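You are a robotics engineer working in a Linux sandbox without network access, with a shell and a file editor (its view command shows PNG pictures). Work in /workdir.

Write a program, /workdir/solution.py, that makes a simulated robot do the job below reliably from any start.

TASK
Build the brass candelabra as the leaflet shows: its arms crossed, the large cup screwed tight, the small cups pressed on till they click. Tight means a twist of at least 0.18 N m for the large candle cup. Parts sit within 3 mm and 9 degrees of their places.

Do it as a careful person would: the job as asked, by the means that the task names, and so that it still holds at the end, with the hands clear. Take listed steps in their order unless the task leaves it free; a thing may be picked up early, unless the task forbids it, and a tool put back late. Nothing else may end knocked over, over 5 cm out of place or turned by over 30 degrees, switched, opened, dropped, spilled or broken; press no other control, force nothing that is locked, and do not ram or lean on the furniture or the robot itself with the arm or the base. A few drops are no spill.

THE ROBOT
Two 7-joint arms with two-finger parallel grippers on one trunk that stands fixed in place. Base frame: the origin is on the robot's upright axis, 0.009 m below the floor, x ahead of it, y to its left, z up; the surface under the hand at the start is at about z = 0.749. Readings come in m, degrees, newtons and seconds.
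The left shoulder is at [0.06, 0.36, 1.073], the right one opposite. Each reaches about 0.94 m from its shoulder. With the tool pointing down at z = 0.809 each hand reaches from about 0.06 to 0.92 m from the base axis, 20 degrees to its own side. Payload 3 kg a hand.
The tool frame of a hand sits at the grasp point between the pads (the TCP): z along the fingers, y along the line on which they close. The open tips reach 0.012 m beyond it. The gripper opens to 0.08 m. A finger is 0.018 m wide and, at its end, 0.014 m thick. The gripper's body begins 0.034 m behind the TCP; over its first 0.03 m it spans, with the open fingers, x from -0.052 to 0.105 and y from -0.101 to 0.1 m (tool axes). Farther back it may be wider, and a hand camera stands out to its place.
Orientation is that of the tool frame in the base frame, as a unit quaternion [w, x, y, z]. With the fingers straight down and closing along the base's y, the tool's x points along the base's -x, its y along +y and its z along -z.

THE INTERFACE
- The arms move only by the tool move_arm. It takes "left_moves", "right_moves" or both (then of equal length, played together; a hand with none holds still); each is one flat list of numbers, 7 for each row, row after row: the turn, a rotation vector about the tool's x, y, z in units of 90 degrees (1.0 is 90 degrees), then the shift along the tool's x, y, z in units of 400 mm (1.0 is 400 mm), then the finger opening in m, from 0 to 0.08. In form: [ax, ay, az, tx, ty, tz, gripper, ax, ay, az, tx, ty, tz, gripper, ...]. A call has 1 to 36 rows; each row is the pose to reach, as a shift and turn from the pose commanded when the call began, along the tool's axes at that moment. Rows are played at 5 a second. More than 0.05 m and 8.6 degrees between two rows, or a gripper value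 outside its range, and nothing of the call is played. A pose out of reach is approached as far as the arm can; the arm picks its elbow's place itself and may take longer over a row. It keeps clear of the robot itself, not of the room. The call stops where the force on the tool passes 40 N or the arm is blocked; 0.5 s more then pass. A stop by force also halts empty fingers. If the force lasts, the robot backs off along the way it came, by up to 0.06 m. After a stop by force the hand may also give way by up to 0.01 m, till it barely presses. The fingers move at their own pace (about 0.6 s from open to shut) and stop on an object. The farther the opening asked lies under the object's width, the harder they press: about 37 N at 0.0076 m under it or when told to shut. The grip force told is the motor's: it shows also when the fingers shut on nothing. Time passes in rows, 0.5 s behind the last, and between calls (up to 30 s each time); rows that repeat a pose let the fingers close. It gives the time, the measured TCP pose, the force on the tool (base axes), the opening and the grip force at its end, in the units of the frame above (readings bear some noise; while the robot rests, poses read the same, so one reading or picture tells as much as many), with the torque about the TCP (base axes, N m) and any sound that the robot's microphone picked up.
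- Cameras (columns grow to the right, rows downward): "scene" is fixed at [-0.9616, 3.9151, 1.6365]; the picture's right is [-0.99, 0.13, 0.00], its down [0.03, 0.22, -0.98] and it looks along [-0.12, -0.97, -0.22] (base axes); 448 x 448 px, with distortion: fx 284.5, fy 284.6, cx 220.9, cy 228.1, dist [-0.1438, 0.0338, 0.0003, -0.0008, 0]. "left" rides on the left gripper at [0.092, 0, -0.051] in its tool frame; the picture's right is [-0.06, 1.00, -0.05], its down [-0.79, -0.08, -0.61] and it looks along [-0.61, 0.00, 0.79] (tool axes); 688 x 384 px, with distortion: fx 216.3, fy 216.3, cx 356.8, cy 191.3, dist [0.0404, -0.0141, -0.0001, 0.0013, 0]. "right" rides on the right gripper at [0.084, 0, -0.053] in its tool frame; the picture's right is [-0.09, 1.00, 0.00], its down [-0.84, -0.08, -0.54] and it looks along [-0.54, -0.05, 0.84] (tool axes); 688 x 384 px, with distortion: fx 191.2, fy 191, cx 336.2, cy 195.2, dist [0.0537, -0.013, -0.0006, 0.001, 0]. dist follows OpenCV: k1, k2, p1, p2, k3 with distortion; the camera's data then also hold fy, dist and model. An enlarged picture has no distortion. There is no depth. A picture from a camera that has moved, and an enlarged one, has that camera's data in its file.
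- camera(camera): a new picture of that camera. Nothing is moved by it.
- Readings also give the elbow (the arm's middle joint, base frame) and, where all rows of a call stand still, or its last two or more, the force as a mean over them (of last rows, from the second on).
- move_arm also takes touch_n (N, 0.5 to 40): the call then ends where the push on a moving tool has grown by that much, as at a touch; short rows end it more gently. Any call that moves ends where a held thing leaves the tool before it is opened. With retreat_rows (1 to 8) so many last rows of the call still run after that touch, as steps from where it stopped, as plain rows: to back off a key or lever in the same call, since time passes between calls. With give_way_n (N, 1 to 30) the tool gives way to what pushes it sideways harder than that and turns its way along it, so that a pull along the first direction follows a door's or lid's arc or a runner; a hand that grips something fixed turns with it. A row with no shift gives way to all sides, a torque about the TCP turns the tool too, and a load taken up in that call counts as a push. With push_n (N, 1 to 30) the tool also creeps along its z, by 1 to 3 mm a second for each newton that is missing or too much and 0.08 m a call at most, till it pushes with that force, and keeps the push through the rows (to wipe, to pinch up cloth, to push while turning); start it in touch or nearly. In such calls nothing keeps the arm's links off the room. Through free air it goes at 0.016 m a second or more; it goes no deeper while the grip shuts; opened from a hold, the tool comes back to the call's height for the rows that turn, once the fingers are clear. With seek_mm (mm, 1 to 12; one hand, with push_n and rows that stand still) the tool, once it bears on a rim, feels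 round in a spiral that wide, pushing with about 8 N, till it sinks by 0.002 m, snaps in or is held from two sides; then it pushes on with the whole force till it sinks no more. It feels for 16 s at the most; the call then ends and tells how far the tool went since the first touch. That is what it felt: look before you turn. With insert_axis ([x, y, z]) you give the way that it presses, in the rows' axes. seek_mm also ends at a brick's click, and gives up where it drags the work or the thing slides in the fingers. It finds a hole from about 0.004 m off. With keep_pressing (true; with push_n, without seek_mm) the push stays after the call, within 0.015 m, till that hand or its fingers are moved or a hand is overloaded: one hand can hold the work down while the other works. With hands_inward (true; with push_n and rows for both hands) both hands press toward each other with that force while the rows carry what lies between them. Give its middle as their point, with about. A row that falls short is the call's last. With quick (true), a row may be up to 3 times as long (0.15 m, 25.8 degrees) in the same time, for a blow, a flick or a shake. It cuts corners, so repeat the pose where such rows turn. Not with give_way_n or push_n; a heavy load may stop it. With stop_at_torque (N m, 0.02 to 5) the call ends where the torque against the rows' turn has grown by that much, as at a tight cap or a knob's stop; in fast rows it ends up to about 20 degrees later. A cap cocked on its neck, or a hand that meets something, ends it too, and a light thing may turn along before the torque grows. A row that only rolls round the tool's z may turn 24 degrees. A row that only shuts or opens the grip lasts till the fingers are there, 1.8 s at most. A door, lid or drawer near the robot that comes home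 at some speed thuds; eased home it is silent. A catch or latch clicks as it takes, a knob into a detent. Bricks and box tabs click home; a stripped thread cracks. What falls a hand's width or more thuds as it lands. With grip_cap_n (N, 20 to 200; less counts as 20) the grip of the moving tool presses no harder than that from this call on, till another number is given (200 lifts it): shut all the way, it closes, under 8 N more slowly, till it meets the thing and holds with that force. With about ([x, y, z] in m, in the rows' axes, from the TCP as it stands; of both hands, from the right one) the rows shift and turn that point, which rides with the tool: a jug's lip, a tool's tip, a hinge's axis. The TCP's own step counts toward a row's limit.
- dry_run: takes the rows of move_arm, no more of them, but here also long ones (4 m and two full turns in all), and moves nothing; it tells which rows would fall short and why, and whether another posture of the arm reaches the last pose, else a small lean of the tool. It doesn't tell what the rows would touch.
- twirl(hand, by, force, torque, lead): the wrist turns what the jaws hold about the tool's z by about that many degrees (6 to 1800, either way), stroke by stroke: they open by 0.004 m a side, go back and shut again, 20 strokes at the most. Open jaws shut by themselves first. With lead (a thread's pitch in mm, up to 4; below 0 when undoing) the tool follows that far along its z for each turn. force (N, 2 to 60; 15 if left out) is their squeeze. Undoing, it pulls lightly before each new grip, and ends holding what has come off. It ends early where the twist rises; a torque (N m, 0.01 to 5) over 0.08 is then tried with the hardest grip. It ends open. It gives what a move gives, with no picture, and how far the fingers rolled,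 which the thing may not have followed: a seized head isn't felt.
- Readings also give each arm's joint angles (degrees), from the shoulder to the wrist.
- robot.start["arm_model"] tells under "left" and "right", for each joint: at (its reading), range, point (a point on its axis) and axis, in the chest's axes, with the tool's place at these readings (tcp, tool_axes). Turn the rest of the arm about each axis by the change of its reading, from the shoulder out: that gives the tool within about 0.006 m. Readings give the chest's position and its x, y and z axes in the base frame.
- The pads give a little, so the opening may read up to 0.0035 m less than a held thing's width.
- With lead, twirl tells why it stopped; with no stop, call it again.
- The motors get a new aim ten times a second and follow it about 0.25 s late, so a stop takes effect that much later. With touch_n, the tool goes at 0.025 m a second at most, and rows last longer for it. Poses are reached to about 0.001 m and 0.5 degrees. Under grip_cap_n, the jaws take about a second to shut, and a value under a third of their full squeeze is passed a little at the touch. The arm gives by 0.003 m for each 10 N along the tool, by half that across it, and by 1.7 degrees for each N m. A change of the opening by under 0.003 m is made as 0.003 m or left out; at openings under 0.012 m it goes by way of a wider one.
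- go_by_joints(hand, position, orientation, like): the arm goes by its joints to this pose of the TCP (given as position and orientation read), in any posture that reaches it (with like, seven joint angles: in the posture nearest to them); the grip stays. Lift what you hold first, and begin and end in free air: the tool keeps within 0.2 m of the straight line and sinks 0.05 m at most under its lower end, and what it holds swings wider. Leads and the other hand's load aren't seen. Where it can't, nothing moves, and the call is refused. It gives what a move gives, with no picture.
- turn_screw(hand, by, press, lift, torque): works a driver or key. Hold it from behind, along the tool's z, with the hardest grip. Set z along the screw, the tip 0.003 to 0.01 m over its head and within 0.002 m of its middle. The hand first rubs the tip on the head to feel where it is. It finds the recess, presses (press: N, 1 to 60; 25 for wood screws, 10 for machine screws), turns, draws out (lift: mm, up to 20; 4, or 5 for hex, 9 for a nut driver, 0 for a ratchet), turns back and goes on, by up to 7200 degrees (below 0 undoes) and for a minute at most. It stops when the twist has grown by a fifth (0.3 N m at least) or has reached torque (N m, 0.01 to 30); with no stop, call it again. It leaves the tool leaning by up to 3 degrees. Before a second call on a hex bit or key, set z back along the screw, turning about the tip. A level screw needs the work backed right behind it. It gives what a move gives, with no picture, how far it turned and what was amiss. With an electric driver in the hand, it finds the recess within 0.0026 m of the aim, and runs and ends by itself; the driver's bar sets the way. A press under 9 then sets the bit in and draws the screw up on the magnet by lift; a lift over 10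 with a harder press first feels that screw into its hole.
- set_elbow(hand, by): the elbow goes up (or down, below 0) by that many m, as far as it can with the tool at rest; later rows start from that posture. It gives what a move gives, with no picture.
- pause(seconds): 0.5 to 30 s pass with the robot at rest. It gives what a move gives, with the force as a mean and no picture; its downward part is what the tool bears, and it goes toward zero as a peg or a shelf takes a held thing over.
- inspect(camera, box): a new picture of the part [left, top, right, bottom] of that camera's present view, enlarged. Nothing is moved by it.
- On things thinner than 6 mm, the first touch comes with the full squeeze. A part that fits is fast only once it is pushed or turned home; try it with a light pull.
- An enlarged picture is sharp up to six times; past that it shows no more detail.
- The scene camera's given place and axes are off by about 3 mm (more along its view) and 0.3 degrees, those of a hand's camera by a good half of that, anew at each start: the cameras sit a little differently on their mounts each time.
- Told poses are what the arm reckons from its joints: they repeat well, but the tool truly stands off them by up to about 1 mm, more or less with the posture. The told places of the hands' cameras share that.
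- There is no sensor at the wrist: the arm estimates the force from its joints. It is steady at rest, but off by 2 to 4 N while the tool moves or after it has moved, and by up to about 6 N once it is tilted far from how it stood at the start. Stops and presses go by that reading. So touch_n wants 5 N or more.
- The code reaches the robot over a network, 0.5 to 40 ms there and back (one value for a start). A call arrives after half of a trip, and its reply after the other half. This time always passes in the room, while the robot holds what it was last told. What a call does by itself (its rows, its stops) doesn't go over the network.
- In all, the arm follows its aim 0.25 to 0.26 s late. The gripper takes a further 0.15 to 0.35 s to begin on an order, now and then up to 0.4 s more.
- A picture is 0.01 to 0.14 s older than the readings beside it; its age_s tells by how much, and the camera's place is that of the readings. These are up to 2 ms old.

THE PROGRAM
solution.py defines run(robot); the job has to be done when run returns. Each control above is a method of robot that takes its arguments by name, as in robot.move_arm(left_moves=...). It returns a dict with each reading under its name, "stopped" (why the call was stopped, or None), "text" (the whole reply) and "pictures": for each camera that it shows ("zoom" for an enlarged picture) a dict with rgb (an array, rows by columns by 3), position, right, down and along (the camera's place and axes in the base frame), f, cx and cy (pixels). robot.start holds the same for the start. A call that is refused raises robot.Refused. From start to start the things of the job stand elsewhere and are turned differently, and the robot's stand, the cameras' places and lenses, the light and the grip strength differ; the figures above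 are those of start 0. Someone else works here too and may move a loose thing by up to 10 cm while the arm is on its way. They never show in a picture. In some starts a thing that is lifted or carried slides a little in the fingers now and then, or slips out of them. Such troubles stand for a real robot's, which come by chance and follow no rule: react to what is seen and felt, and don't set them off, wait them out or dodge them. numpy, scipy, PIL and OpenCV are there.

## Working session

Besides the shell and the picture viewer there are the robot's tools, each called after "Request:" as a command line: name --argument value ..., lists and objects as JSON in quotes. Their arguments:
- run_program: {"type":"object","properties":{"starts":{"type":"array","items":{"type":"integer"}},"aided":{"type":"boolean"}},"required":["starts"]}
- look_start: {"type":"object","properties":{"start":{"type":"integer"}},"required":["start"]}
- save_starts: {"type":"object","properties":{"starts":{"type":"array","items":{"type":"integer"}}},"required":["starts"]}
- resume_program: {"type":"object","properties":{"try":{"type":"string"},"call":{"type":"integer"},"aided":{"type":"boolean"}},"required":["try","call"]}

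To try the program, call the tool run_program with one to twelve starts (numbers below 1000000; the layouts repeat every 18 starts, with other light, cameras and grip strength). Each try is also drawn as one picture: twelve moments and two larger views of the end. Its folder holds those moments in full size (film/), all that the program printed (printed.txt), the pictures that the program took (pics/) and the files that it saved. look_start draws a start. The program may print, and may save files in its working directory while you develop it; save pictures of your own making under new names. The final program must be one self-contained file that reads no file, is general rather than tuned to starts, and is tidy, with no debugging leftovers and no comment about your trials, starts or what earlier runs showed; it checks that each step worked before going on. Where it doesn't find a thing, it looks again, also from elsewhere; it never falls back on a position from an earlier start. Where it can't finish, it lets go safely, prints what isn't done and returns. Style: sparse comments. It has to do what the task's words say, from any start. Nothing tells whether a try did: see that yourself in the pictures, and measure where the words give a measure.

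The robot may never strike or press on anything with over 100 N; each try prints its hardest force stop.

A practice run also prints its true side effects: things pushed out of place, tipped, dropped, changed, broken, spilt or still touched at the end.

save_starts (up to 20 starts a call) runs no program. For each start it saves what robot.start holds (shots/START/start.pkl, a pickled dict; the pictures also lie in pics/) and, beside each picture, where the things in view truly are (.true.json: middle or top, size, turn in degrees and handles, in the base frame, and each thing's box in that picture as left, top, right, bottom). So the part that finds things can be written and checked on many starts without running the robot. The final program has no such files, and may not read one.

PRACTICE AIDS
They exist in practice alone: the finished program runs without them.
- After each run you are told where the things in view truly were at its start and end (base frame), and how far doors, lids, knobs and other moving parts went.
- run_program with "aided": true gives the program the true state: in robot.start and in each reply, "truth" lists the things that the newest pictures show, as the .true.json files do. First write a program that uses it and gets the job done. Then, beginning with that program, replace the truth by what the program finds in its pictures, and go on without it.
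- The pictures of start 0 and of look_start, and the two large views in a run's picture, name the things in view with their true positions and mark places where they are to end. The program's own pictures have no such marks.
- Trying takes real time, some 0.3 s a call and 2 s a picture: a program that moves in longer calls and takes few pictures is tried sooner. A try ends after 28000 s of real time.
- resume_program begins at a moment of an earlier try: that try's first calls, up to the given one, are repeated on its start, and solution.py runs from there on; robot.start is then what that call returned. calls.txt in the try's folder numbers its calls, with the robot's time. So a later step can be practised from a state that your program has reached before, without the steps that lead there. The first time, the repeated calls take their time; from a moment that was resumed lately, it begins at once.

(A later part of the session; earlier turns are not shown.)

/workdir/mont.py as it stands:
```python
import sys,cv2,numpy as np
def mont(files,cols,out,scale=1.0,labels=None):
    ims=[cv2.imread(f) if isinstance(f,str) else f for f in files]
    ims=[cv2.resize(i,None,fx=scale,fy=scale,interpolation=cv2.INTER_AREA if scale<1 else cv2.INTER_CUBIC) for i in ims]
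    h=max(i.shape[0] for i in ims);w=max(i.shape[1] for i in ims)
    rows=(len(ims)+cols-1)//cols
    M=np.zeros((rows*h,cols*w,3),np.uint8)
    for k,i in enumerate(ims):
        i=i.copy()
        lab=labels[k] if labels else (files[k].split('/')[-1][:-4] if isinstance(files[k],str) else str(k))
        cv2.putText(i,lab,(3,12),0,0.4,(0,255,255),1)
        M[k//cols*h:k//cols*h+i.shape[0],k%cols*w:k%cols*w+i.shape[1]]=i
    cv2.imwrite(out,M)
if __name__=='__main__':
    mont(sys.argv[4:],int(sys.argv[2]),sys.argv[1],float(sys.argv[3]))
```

View /workdir/v/a.png

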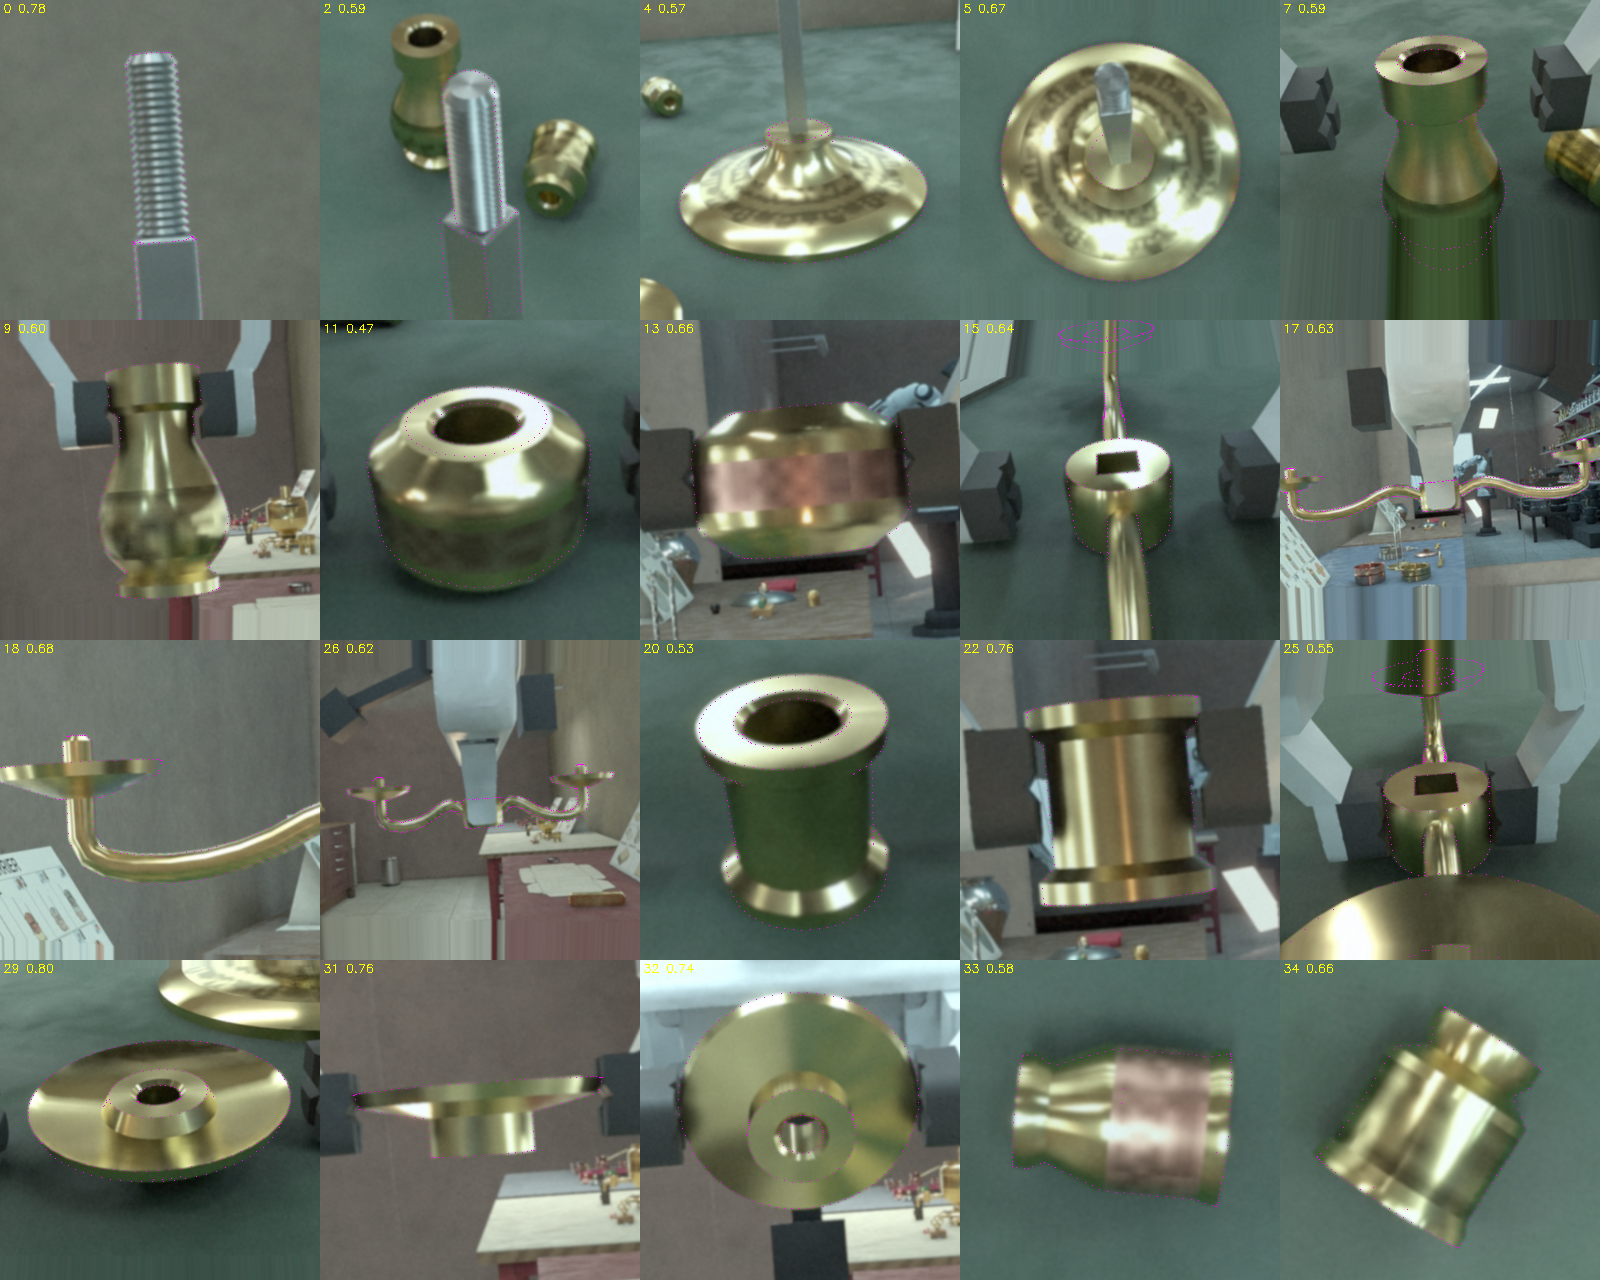

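```bash
cd /workdir && ls && cat src/a_shapes.py
```

```text
dv.py
exp1.py
exp2.py
exp3.py
exp4.py
exp5.py
exp6.py
lib0.py
mont.py
pics
runs
shots
solution.py
src
start0
summ.py
t1.py
v
vw.py
"""Builds the brass candelabra, finding its parts by fitting their shapes to the hands' pictures."""
import itertools

import cv2
import numpy as np
from scipy.optimize import minimize
from scipy.spatial.transform import Rotation

UP = np.array([0.0, 0.0, 1.0])
HANDS = ("left", "right")
SIDE = {"left": 1, "right": -1}


class Trouble(Exception):
    """A step did not work."""


def turn_x(angle):
    c, s = np.cos(np.radians(angle)), np.sin(np.radians(angle))
    return np.array([[1, 0, 0], [0, c, -s], [0, s, c]])


def turn_y(angle):
    c, s = np.cos(np.radians(angle)), np.sin(np.radians(angle))
    return np.array([[c, 0, s], [0, 1, 0], [-s, 0, c]])


def turn_z(angle):
    c, s = np.cos(np.radians(angle)), np.sin(np.radians(angle))
    return np.array([[c, -s, 0], [s, c, 0], [0, 0, 1]])


def turn(vector):
    return cv2.Rodrigues(np.radians(np.asarray(vector, float)))[0]


def turn_vector(R):
    return Rotation.from_matrix(R).as_rotvec(degrees=True)


def wrap(angle, period=360):
    return (angle + period / 2) % period - period / 2


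def heading(vector):
    return float(np.degrees(np.arctan2(vector[1], vector[0])))


def norm(vector):
    return float(np.linalg.norm(vector))


def unit(vectors):
    return vectors / np.maximum(np.linalg.norm(vectors, axis=-1, keepdims=True), 1e-12)


def along_line(a, b, step):
    count = max(1, round(norm(np.subtract(b, a)) / step))
    return a + np.outer((np.arange(count) + 0.5) / count, np.subtract(b, a))


def corners(low, high):
    return np.array(list(itertools.product(*zip(low, high))), float)


def ring(radius, z, count, x=0.0):
    angle = np.arange(count) * 2 * np.pi / count
    return np.c_[x + radius * np.cos(angle), radius * np.sin(angle), np.full(count, float(z))]


# ---------------------------------------------------------------- shapes, in mm at nominal size

class Lathe:
    """A turned solid; its section (radius, height) runs outward, up and back inward."""

    def __init__(self, section, creases=(), x=0.0):
        self.section = np.array(section, float)
        self.creases = [section.index(point) for point in creases]
        self.origin = np.array([x, 0.0, 0.0])
        self.sides = np.roll(self.section, -1, 0) - self.section
        self.normals = unit(np.c_[self.sides[:, 1], -self.sides[:, 0]])
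        self.low = self.section[:, 1].min() - 1
        outline = np.round((self.section - [0, self.low]) * 10).astype(np.int32)
        solid = np.zeros(outline.max(0)[::-1] + 10, np.uint8)
        self.solid = cv2.erode(cv2.fillPoly(solid, [outline], 1), np.ones((5, 5))) > 0
        self.pieces = [np.r_[ring(*a, 20, x), ring(*(a + d), 20, x)]
                       for a, d in zip(self.section, self.sides) if d[1] > 0]
        rim = [p for a, d in zip(self.section, self.sides) if d[1] > 0 for p in (a, *along_line(a, a + d, 8), a + d)]
        self.skin = np.concatenate([ring(r, z, max(6, int(r * 1.2)), x) for r, z in rim])

    def inside(self, points):
        radius = np.hypot(points[..., 0] - self.origin[0], points[..., 1])
        rows = np.clip((points[..., 2] - self.low) * 10 + 0.5, 0, self.solid.shape[0] - 1).astype(int)
        return self.solid[rows, np.minimum(radius * 10 + 0.5, self.solid.shape[1] - 1).astype(int)]

    def edges(self, eye, step):
        eye = eye - self.origin
        away, bearing = max(np.hypot(*eye[:2]), 1e-6), np.arctan2(eye[1], eye[0])
        for i, ((r, z), side, (nr, nz)) in enumerate(zip(self.section, self.sides, self.normals)):
            if r > 0:
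                points = ring(r, z, int(np.clip(2 * np.pi * r / step, 24, 120)))
                outward = points[:, :2] @ eye[:2] / r - r
                before, after = (n[0] * outward + n[1] * (eye[2] - z) > 0 for n in self.normals[[i - 1, i]])
                points = points[before | after if i in self.creases else before != after]
                yield points + self.origin, np.cross(UP, points) / r
            if abs(nr) > 1e-6:
                cosine = (nr * r - nz * (eye[2] - z)) / (nr * away)
                for angle in bearing + np.arccos(cosine) * np.array([-1, 1]) if abs(cosine) < 1 else ():
                    plane = np.array([[np.cos(angle), np.sin(angle), 0], UP])
                    points = along_line(self.section[i], self.section[i] + side, step) @ plane
                    yield points + self.origin, np.tile(unit(side @ plane), (len(points), 1))


class Tube:
    """A round bar bent in the x-z plane."""

    def __init__(self, path, radius):
        path = np.array([[x, 0, z] for x, z in path], float)
        self.radius = radius
        self.line = np.concatenate([along_line(a, b, 2.0) for a, b in zip(path, path[1:])])
        self.way = unit(np.gradient(self.line, axis=0))
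        ball = radius * unit(np.r_[corners([-1] * 3, [1] * 3), np.eye(3), -np.eye(3)])
        self.pieces = [np.r_[a + ball, b + ball] for a, b in zip(path, path[1:])]
        self.skin = (self.line[::3, None] + ball[8:]).reshape(-1, 3)
        sheet = np.ones((120, 480), np.uint8)
        cv2.polylines(sheet, [np.round(path[:, ::2] * 2 + [240, 20]).astype(np.int32)], False, 0)
        self.distance = cv2.distanceTransform(sheet, cv2.DIST_L2, 5) / 2

    def inside(self, points):
        rows = np.clip(points[..., 2] * 2 + 20.5, 0, 119).astype(int)
        cols = np.clip(points[..., 0] * 2 + 240.5, 0, 479).astype(int)
        return np.hypot(self.distance[rows, cols], points[..., 1]) < self.radius - 0.6

    def edges(self, eye, step):
        across = self.radius * unit(np.cross(self.way, eye - self.line))
        yield self.line + across, self.way
        yield self.line - across, self.way


class Square:
    """An upright square bar or, without height, the rim of a square hole."""

    def __init__(self, side, low, high):
        self.half, self.low, self.high = side / 2, low, high
        self.plan = self.half * np.array([[1, 1, 0], [-1, 1, 0], [-1, -1, 0], [1, -1, 0]], float)
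        self.pieces = [np.r_[self.plan + low * UP, self.plan + high * UP]]
        self.skin = np.concatenate([along_line(c + low * UP, c + high * UP, 8) for c in self.plan])

    def inside(self, points):
        within = np.abs(points[..., :2]).max(-1) < self.half - 0.2
        return within & (points[..., 2] > self.low) & (points[..., 2] < self.high - 0.2)

    def edges(self, eye, step):
        for a, b in zip(self.plan, np.roll(self.plan, -1, 0)):
            for end in (b + self.high * UP, a + self.low * UP)[:1 + (self.high > self.low)]:
                points = along_line(a + self.high * UP, end, step)
                yield points, np.tile(unit(end - a - self.high * UP), (len(points), 1))


class Shape:
    def __init__(self, name, *solids):
        self.name, self.solids = name, solids
        self.pieces = [piece for solid in solids for piece in solid.pieces]
        self.hull = np.concatenate(self.pieces)
        self.cuts = np.cumsum([len(piece) for piece in self.pieces])[:-1]
        skin = np.concatenate([solid.skin for solid in solids])
        self.skin = skin[np.unique(np.round(skin / 4), axis=0, return_index=True)[1]]
        self.height, self.radius = self.hull[:, 2].max(), self.hull[:, 0].max()

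    def edges(self, eye, step):
        """Points on the edges that are seen from the eye, and their directions."""
        found = [edge for solid in self.solids for edge in solid.edges(eye, step)]
        points, ways = (np.concatenate(column) for column in zip(*found))
        depths = np.r_[0.5:20:1.0, 20:2 * max(self.height, self.radius):2.5]
        sight = points[:, None] + unit(eye - points)[:, None] * depths[:, None]
        seen = ~np.any([solid.inside(sight).any(1) for solid in self.solids], 0)
        return points[seen], ways[seen]


BOSS, SHOULDER, TIP, HUB, PEG = 32.0, 178.0, 206.0, 18.0, 36.0
THREAD = Lathe([(0, SHOULDER), (3.7, SHOULDER), (3.7, 204.8), (2.8, TIP), (0, TIP)])


def saucer(x=0.0):
    section = [(0, 21), (5, 21), (19, 26), (20, 29), (18.5, 29), (10, 25), (9, 28), (3.4, 28), (3.4, 34.8),
               (2.2, PEG), (0, PEG)]
    return Lathe(section, [(20, 29), (9, 28)], x)


def arm_shape(name, reach):
    bend = [(11, 10.5), (0.24 * reach, 14), (0.32 * reach, 15), (0.42 * reach, 13), (0.55 * reach, 7.5),
            (0.68 * reach, 4), (0.8 * reach, 3), (0.92 * reach, 4.3), (reach - 1.7, 7.3), (reach, 12), (reach, 21)]
    hub = Lathe([(0, 0), (12.5, 0), (12.5, HUB), (0, HUB)], [(12.5, HUB)])
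    tubes = [Tube([(way * x, z) for x, z in bend], 3.3) for way in (1, -1)]
    return Shape(name, hub, Square(10, HUB, HUB), saucer(reach), saucer(-reach), *tubes)


def rod_shape(low):
    return Shape("rod", THREAD, *([Square(9, low, SHOULDER)] if low < SHOULDER else []))


DISC = Shape("disc", Lathe([(0, 0), (60, 0), (60, 3), (57, 6), (45, 11), (30, 16), (20, 20), (13, 26), (14, 29),
                            (14, BOSS), (0, BOSS)], [(14, BOSS)]))
FOOT = Shape("foot", *DISC.solids, *rod_shape(BOSS).solids)
TALL = Shape("tall stem piece", Lathe(
    [(7.9, 0), (14, 0), (14, 3), (11, 6), (16, 12), (18, 20), (16, 28), (10, 41), (10, 48), (12.5, 50), (12.5, 60),
     (7.9, 60), (6.9, 59), (6.9, 1)], [(14, 0), (12.5, 60), (7.9, 60), (6.9, 59), (7.9, 0), (6.9, 1)]))
BALL = Shape("stem ball", Lathe(
    [(7.9, 0), (11, 0), (16, 3), (18, 6), (18, 18), (16, 21), (11, 24), (7.9, 24), (6.9, 23), (6.9, 1)],
    [(11, 0), (11, 24), (6.9, 23), (6.9, 1)]))
SPOOL = Shape("stem spool", Lathe(
    [(7.9, 0), (12.5, 0), (12.5, 3), (10.5, 5), (10.5, 23), (12.5, 25), (12.5, 28), (7.9, 28), (6.9, 27), (6.9, 1)],
    [(12.5, 0), (12.5, 28), (7.9, 28), (6.9, 27), (7.9, 0), (6.9, 1)]))
PAN = Shape("drip pan", Lathe(
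    [(5.5, 0), (11, 0), (11, 8), (25, 11), (26, 14), (24.5, 14), (12, 10), (10, 14), (5.5, 14), (4.5, 13), (4.5, 1)],
    [(11, 0), (26, 14), (10, 14), (4.5, 13), (4.5, 1)]))
LARGE = Shape("large cup", Lathe(
    [(4.5, 0), (11, 0), (11, 3), (9.5, 6), (14, 18), (14, 36), (15, 40), (12, 40), (12, 20), (0, 20), (0, 16),
     (4.5, 16)], [(11, 0), (15, 40), (12, 40), (4.5, 0)]))
SMALL = Shape("small cup", Lathe(
    [(3.6, 0), (9, 0), (9, 3), (7.5, 6), (12, 9), (12, 26), (13, 30), (10.5, 30), (10.5, 12), (0, 12), (0, 9),
     (3.6, 9)], [(9, 0), (13, 30), (10.5, 30), (3.6, 0)]))
SAUCER = Shape("saucer", saucer())
LONG, SHORT = arm_shape("long arm", 95.0), arm_shape("short arm", 66.0)
ARMS = {LONG: 95.0, SHORT: 66.0}
STACK = {TALL: 32.0, BALL: 92.0, LONG: 116.0, SPOOL: 134.0, SHORT: 162.0, PAN: 180.0, LARGE: 194.0}
COUNT = {**dict.fromkeys(STACK, 1), SMALL: 4}


class Body:
    """A shape at a place; scale is in metres for each nominal millimetre."""

    def __init__(self, shape, p, R, scale):
        self.shape, self.p, self.R, self.scale = shape, np.array(p, float), R, scale
        self.score = 0.0

    def world(self, points):
        return self.p + self.scale * np.asarray(points, float) @ self.R.T

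    def local(self, points):
        return (points - self.p) @ self.R / self.scale

    def on_axis(self, height):
        return self.world(height * UP)

    @property
    def centre(self):
        return self.on_axis(self.shape.height / 2)

    @property
    def tilt(self):
        return float(np.degrees(np.arccos(np.clip(self.R[2, 2], -1, 1))))

    def moved(self, shift=(0, 0, 0), spin=(0, 0, 0), growth=0.0, pivot=None):
        pivot, R = self.p if pivot is None else pivot, turn(spin)
        return Body(self.shape, pivot + shift + R @ (self.p - pivot), R @ self.R, self.scale * (1 + growth))

    def carried(self, p, R):
        return Body(self.shape, p + R @ self.p, R @ self.R, self.scale)

    def seen_from(self, p, R):
        return self.carried(-R.T @ p, R.T)

    def with_shape(self, shape):
        return Body(shape, self.p, self.R, self.scale)
```

```bash
cd /workdir && cat src/b_vision.py && cat dv.py && cat t1.py
```

```text
# ---------------------------------------------------------------- pictures

class Camera:
    def __init__(self, p, R, focus, centre, size, dist=None):
        self.p, self.R, self.size, self.dist = p, R, size, dist
        self.focus, self.centre = np.array(focus, float), np.array(centre, float)

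    def adjusted(self, error):
        """The camera moved on its mount by three shifts (m) and three turns (degrees)."""
        return Camera(self.p + self.R @ error[:3], self.R @ turn(error[3:]), self.focus, self.centre, self.size,
                      self.dist)

    def project(self, points):
        local = (points - self.p) @ self.R
        flat = local[..., :2] / np.maximum(local[..., 2:], 1e-3)
        if self.dist is not None:
            k1, k2, p1, p2, k3 = self.dist
            x, y = np.moveaxis(np.clip(flat, -3, 3), -1, 0)
            r2 = np.minimum(x * x + y * y, 4.5)
            skew = np.stack([2 * p1 * x * y + p2 * (r2 + 2 * x * x), p1 * (r2 + 2 * y * y) + 2 * p2 * x * y], -1)
            flat = flat * (1 + r2 * (k1 + r2 * (k2 + r2 * k3)))[..., None] + skew
        return flat * self.focus + self.centre

    def rays(self, pixels):
        flat = (np.asarray(pixels, float) - self.centre) / self.focus
        if self.dist is not None:
            flat = cv2.undistortPoints(flat.reshape(-1, 1, 2), np.eye(3), self.dist).reshape(flat.shape)
        return unit(np.concatenate([flat, np.ones_like(flat[..., :1])], -1)) @ self.R.T

    def on_level(self, pixels, z):
        rays = self.rays(pixels)
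        return self.p + rays * (z - self.p[2]) / np.minimum(rays[..., 2:], -1e-3)

    def shows(self, pixels, border=2):
        return np.all((pixels >= border) & (pixels <= np.array(self.size) - 1 - border), -1)

    def facing(self, point, half, pixel):
        """An ideal camera at the same place that looks straight at the point."""
        along = unit(point - self.p)
        right = unit(np.cross(self.R[:, 1], along))
        count, focus = 2 * int(half / pixel) + 1, norm(point - self.p) / pixel
        return Camera(self.p, np.c_[right, np.cross(along, right), along], (focus, focus), (count // 2,) * 2,
                      (count, count))

    def grid(self):
        return np.stack(np.meshgrid(*map(np.arange, self.size)), -1)

    def draw(self, pieces, mask=None):
        mask = np.zeros(self.size[::-1], np.uint8) if mask is None else mask
        for pixels in pieces:
            hull = cv2.convexHull(np.clip(pixels * 16, -1e6, 1e6).astype(np.int32))
            cv2.fillConvexPoly(mask, hull, 1, cv2.LINE_8, 4)
        return mask

    def outline(self, body, mask=None):
        return self.draw(np.split(self.project(body.world(body.shape.hull)), body.shape.cuts), mask)


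def hand_pieces(opening):
    """Convex pieces of the fingers and the palm, in the tool frame."""
    pieces = [corners((-0.02, -0.11, -0.05), (0.026, 0.11, -0.034))]
    for way in (1, -1):
        inner = opening / 2
        pad = corners((-0.0105, inner, -0.007), (0.0105, inner + 0.017, 0.0135))
        knuckle = corners((-0.012, inner + 0.008, -0.006), (0.012, inner + 0.018, -0.004))
        root = corners((-0.014, inner + 0.02, -0.04), (0.014, inner + 0.045, -0.034))
        pieces += [pad * [1, way, 1], np.r_[knuckle, root] * [1, way, 1]]
    return pieces


def sample(image, pixels):
    pixels = np.asarray(pixels, np.float32)
    rows = pixels.reshape(-1, pixels.shape[-2], 2)
    values = cv2.remap(image, rows, None, cv2.INTER_LINEAR, borderMode=cv2.BORDER_REPLICATE)
    return values.reshape(pixels.shape[:-1] + image.shape[2:])


def grow(mask, radius):
    size = 2 * max(1, int(round(abs(radius)))) + 1
    kernel = cv2.getStructuringElement(cv2.MORPH_ELLIPSE, (size, size))
    return (cv2.dilate if radius > 0 else cv2.erode)(mask.astype(np.uint8), kernel)


def tones(rgb):
    """Redness, blueness and brightness, as logarithms."""
    r, g, b = np.moveaxis(np.log(rgb + 6.0), -1, 0)
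    return np.stack([r - g, b - g, (r + 2 * g + b) / 4], -1)


class Shot:
    def __init__(self, rgb, camera, tool, opening):
        self.camera, self.tool = camera, tool
        self.image = cv2.GaussianBlur(rgb.astype(np.float32), (0, 0), 0.9)
        self.hidden = camera.draw([camera.project(tool[0] + piece @ tool[1].T) for piece in hand_pieces(opening)])
        slope = np.linalg.norm(self.image[::3, 2::3] - self.image[::3, :-2:3], axis=-1) / 2
        self.grain = max(0.25, float(np.percentile(slope, 35)))

    def open_at(self, pixels, border=2):
        return self.camera.shows(pixels, border) & (sample(self.hidden, pixels) == 0)

    def mat_tone(self, points):
        """The commonest tone at these points of the table."""
        pixels = self.camera.project(points)
        seen = self.open_at(pixels)
        values = tones(sample(self.image, pixels[seen]) if seen.sum() > 20 else self.image[::20, ::20].reshape(-1, 3))
        values = values[::1 + len(values) // 400]
        alike = np.linalg.norm((values[:, None] - values) * [1, 1, 0.2], axis=-1) < 0.07
        votes = alike.sum(1) * np.where(values[:, 0] + values[:, 1] < -0.1, 1.0, 0.3)
        return np.median(values[alike[votes.argmax()]], 0)

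    def unlike(self, mat):
        """From 0 where the picture shows the mat to 1 where it shows anything else."""
        red, blue, light = np.moveaxis(tones(self.image) - mat, -1, 0)
        colour = np.maximum(np.hypot(red, blue) / 0.24, (red - blue) / 0.22)
        return np.clip(2 * np.maximum(colour, np.abs(light + 0.1) / 0.85) - 1.5, 0, 1).astype(np.float32)


# ---------------------------------------------------------------- fitting shapes to edges

class Trace:
    """The picture's edges on short lines across a body's expected edges."""

    def __init__(self, shot, camera, body, reach):
        distance = max(0.03, (body.centre - camera.p) @ camera.R[:, 2])
        self.per_mm = camera.focus[0] * body.scale / distance
        points, ways = body.shape.edges(body.local(camera.p), max(0.6, 4 / self.per_mm))
        pixels = camera.project(body.world(points))
        tangents = camera.project(body.world(points + 0.1 * ways)) - pixels
        keep = shot.open_at(pixels, 4) & (np.linalg.norm(tangents, axis=1) > 0.02 * self.per_mm)
        self.share = keep.mean()
        if keep.sum() < 12:
            raise Trouble(f"the {body.shape.name} is out of view")
        self.points, self.pixels, tangents = points[keep], pixels[keep], unit(tangents[keep])
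        self.normals = tangents[:, ::-1] * [1, -1]
        self.half = int(np.clip(reach * self.per_mm, 4, 70)) + 2
        self.offsets = np.arange(-self.half, self.half + 1)
        lines = self.pixels[:, None] + self.normals[:, None] * self.offsets[:, None]
        colours = np.mean([sample(shot.image, lines + k * tangents[:, None]) for k in (-2, 0, 2)], 0)
        slope = np.linalg.norm(np.gradient(colours, axis=1), axis=-1)
        left, middle, right = slope[:, :-2], slope[:, 1:-1], slope[:, 2:]
        peak = (middle > left) & (middle >= right)
        strength = np.clip(middle / shot.grain - 1.5, 0, None)
        self.strength = np.pad(peak * strength / (strength + 2.5), ((0, 0), (1, 1))).astype(np.float32)
        fraction = peak * 0.5 * (left - right) / np.minimum(left - 2 * middle + right, -1e-6)
        self.places = self.offsets + np.pad(fraction, ((0, 0), (1, 1)))

    def shift(self, camera, body):
        return ((camera.project(body.world(self.points)) - self.pixels) * self.normals).sum(1)

    def support(self, shifts, width):
        """How much edge lies under the points, for each row of shifts."""
        near = self.strength.copy()
        for k in range(1, min(int(2.5 * width) + 1, self.half)):
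            fade = np.exp(-0.5 * (k / width) ** 2)
            near[:, k:] = np.maximum(near[:, k:], fade * self.strength[:, :-k])
            near[:, :-k] = np.maximum(near[:, :-k], fade * self.strength[:, k:])
        near[:, [0, -1]] = 0
        columns = np.clip(shifts + self.half + 0.5, 0, 2 * self.half).astype(int)
        return near[np.arange(len(near)), columns].mean(-1)

    def nearest(self, shifts, width):
        weights = self.strength * np.exp(-0.5 * ((self.places - shifts[:, None]) / width) ** 2)
        rows, best = np.arange(len(weights)), weights.argmax(1)
        return self.places[rows, best], weights[rows, best]


def fit(scene, spread, reach):
    """Finds the numbers x for which the (shot, camera, body) of scene(x) lie best on the pictures' edges.

    spread tells how far each number may be off, reach how far the edges may (mm). Gives x and a score, 0 to 1.
    """
    spread = np.array(spread, float)
    x, axes, chance = np.zeros(len(spread)), np.eye(len(spread)), np.random.default_rng(0)
    for share, search in ((1.0, True), (0.4, True), (0.15, False), (0.0, False)):
        span = max(reach * share, 0.6)
        traces = [Trace(*view, span) for view in scene(x * spread)]
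        nudged = [scene((x + 0.01 * axis) * spread) for axis in axes]
        slopes = [np.array([trace.shift(*views[i][1:]) for views in nudged]).T / 0.01 for i, trace in enumerate(traces)]
        step = np.zeros(len(x))
        if search:
            effect = np.mean([J.T @ J / len(J) / t.per_mm ** 2 for t, J in zip(traces, slopes)], 0)
            mixing = np.linalg.cholesky(np.linalg.inv(axes + effect / (0.4 * span) ** 2))
            best = step[None]
            for size, count in ((1.0, 1200), (0.35, 500), (0.12, 300)):
                steps = np.r_[best, best[chance.integers(len(best), size=count)]
                              + size * chance.normal(size=(count, len(x))) @ mixing.T]
                scores = np.mean([t.support(steps @ J.T, max(1.0, 0.08 * span * size ** 0.5 * t.per_mm))
                                  for t, J in zip(traces, slopes)], 0) - 0.003 * ((x + steps) ** 2).sum(1)
                best = steps[np.argsort(-scores)[:10]]
            step = best[0]
        for width in (2.0, 1.5, 1.2, 1.2):
            normal, pull, scores = axes.copy(), -x, []
            for trace, J in zip(traces, slopes):
                tolerance = width * max(1.0, 0.13 * trace.per_mm)
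                places, weights = trace.nearest(J @ step, tolerance)
                normal += J.T @ (J * weights[:, None]) / tolerance ** 2
                pull = pull + J.T @ (weights * places) / tolerance ** 2
                scores.append(weights.mean())
            step = np.linalg.solve(normal, pull)
        x = x + step
    return x * spread, float(np.mean(scores))


def locate(shots, body, shift, spin=(0, 0, 0), reach=4.0, pivot=None):
    """Fits a body that is off by about shift (mm) and spin (degrees) along and about the base's axes."""
    spread = np.r_[np.multiply(shift, 1e-3), spin]
    free = np.eye(6)[spread > 0]
    pivot = body.centre if pivot is None else pivot

    def placed(x):
        return body.moved(*np.split(x @ free, 2), pivot=pivot)

    x, score = fit(lambda x: [(shot, shot.camera, placed(x)) for shot in shots], free @ spread, reach)
    found = placed(x)
    found.score = score
    return found


import glob,pickle,time,sys
_src=''.join(open(f).read() for f in sorted(glob.glob('/workdir/src/[a-y]_*.py')))
open('/tmp/all.py','w').write(_src)
exec(compile(_src,'/tmp/all.py','exec'))
from mont import mont
np.set_printoptions(precision=4,suppress=True,linewidth=170)
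def cam_of(p):
    R=np.array([p['right'],p['down'],p['along']]).T; u,_,v=np.linalg.svd(R)
    return Camera(np.array(p['position']),u@v,(p['f'],p.get('fy',p['f'])),(p['cx'],p['cy']),p['rgb'].shape[1::-1],np.array(p['dist'],float) if 'dist' in p else None)
def overlay(shot,bodies,cam=None,n=300,half=None,P=None):
    cam=cam or shot.camera
    b=bodies[0]; half=half or 1.25*b.scale*np.hypot(b.shape.radius,b.shape.height/2)
    v=cam.facing(b.centre if P is None else P,half,2*half/n)
    im=np.clip(255*(sample(shot.image,cam.project(v.p+v.rays(v.grid())))/255)**0.75,0,255).astype(np.uint8)[...,::-1].copy()
    for b in bodies:
        pts,_=b.shape.edges(b.local(cam.p),half*50)
        for u,w in np.round(v.project(b.world(pts))).astype(int):
            if 0<=u<im.shape[1] and 0<=w<im.shape[0]: im[w,u]=(255,0,255)
    return im[::-1,::-1][:n,:n].copy()
from dv import *
D=pickle.load(open('runs/005_start0/data.pkl','rb'))['pics']
K={'tall':TALL,'ball':BALL,'long':LONG,'spool':SPOOL,'short c':SHORT,'pan':PAN,'large':LARGE,'small':SMALL}
S=1.05e-3
items=[]
for i,p in enumerate(D):
    shot=Shot(p['rgb'],cam_of(p),p['tool'][p['hand']],0.08)
    if p['tag']=='foot':
        b=Body(rod_shape(150) if i<4 else DISC,[0.66,-0.011,0.749],turn_z(3),S)
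    else:
        k=[k for k in K if k in p['tag']][0]; sh=K[k]
        t=min([t for t in p['truth'] if k in t['name']] or [dict(centre=p['P'],yaw=0,tilt=0)],key=lambda t:norm(t['centre']-p['P']))
        R=turn_z(t['yaw'])
        if 'under' in p['tag']:
            o='left' if p['hand']=='right' else 'right'; R=p['tool'][o][1]@np.diag([-1,1,-1])
        elif t['tilt']>80: R=R@turn_x(90)
        b=Body(sh,t['centre']-R[:,2]*sh.height/2*S,R,S)
    items.append((i,shot,b))
if __name__=='__main__':
  ims=[];labs=[]
  for i,shot,b in items:
    t=time.time(); f=locate([shot],b,(1.5,1.5,1.5),(1,1,2),4,b.on_axis(190) if i<4 else None); print(i,b.shape.name,(f.centre-b.centre).round(4)*1e3,round(f.score,2),round(time.time()-t,2),end=' | ')
    ims.append(overlay(shot,[f],P=b.on_axis(190) if i<4 else D[i]['P'] if b.shape in ARMS else None,half=0.025 if i<4 else (0.11 if i in(17,26) else 0.04) if b.shape in ARMS else None,n=320));labs.append(f'{i} {f.score:.2f}')
  sel=[0,2,4,5,7,9,11,13,15,17,18,26,20,22,25,29,31,32,33,34]
  mont([ims[i] for i in sel],5,'v/a.png',1,[labs[i] for i in sel])
```

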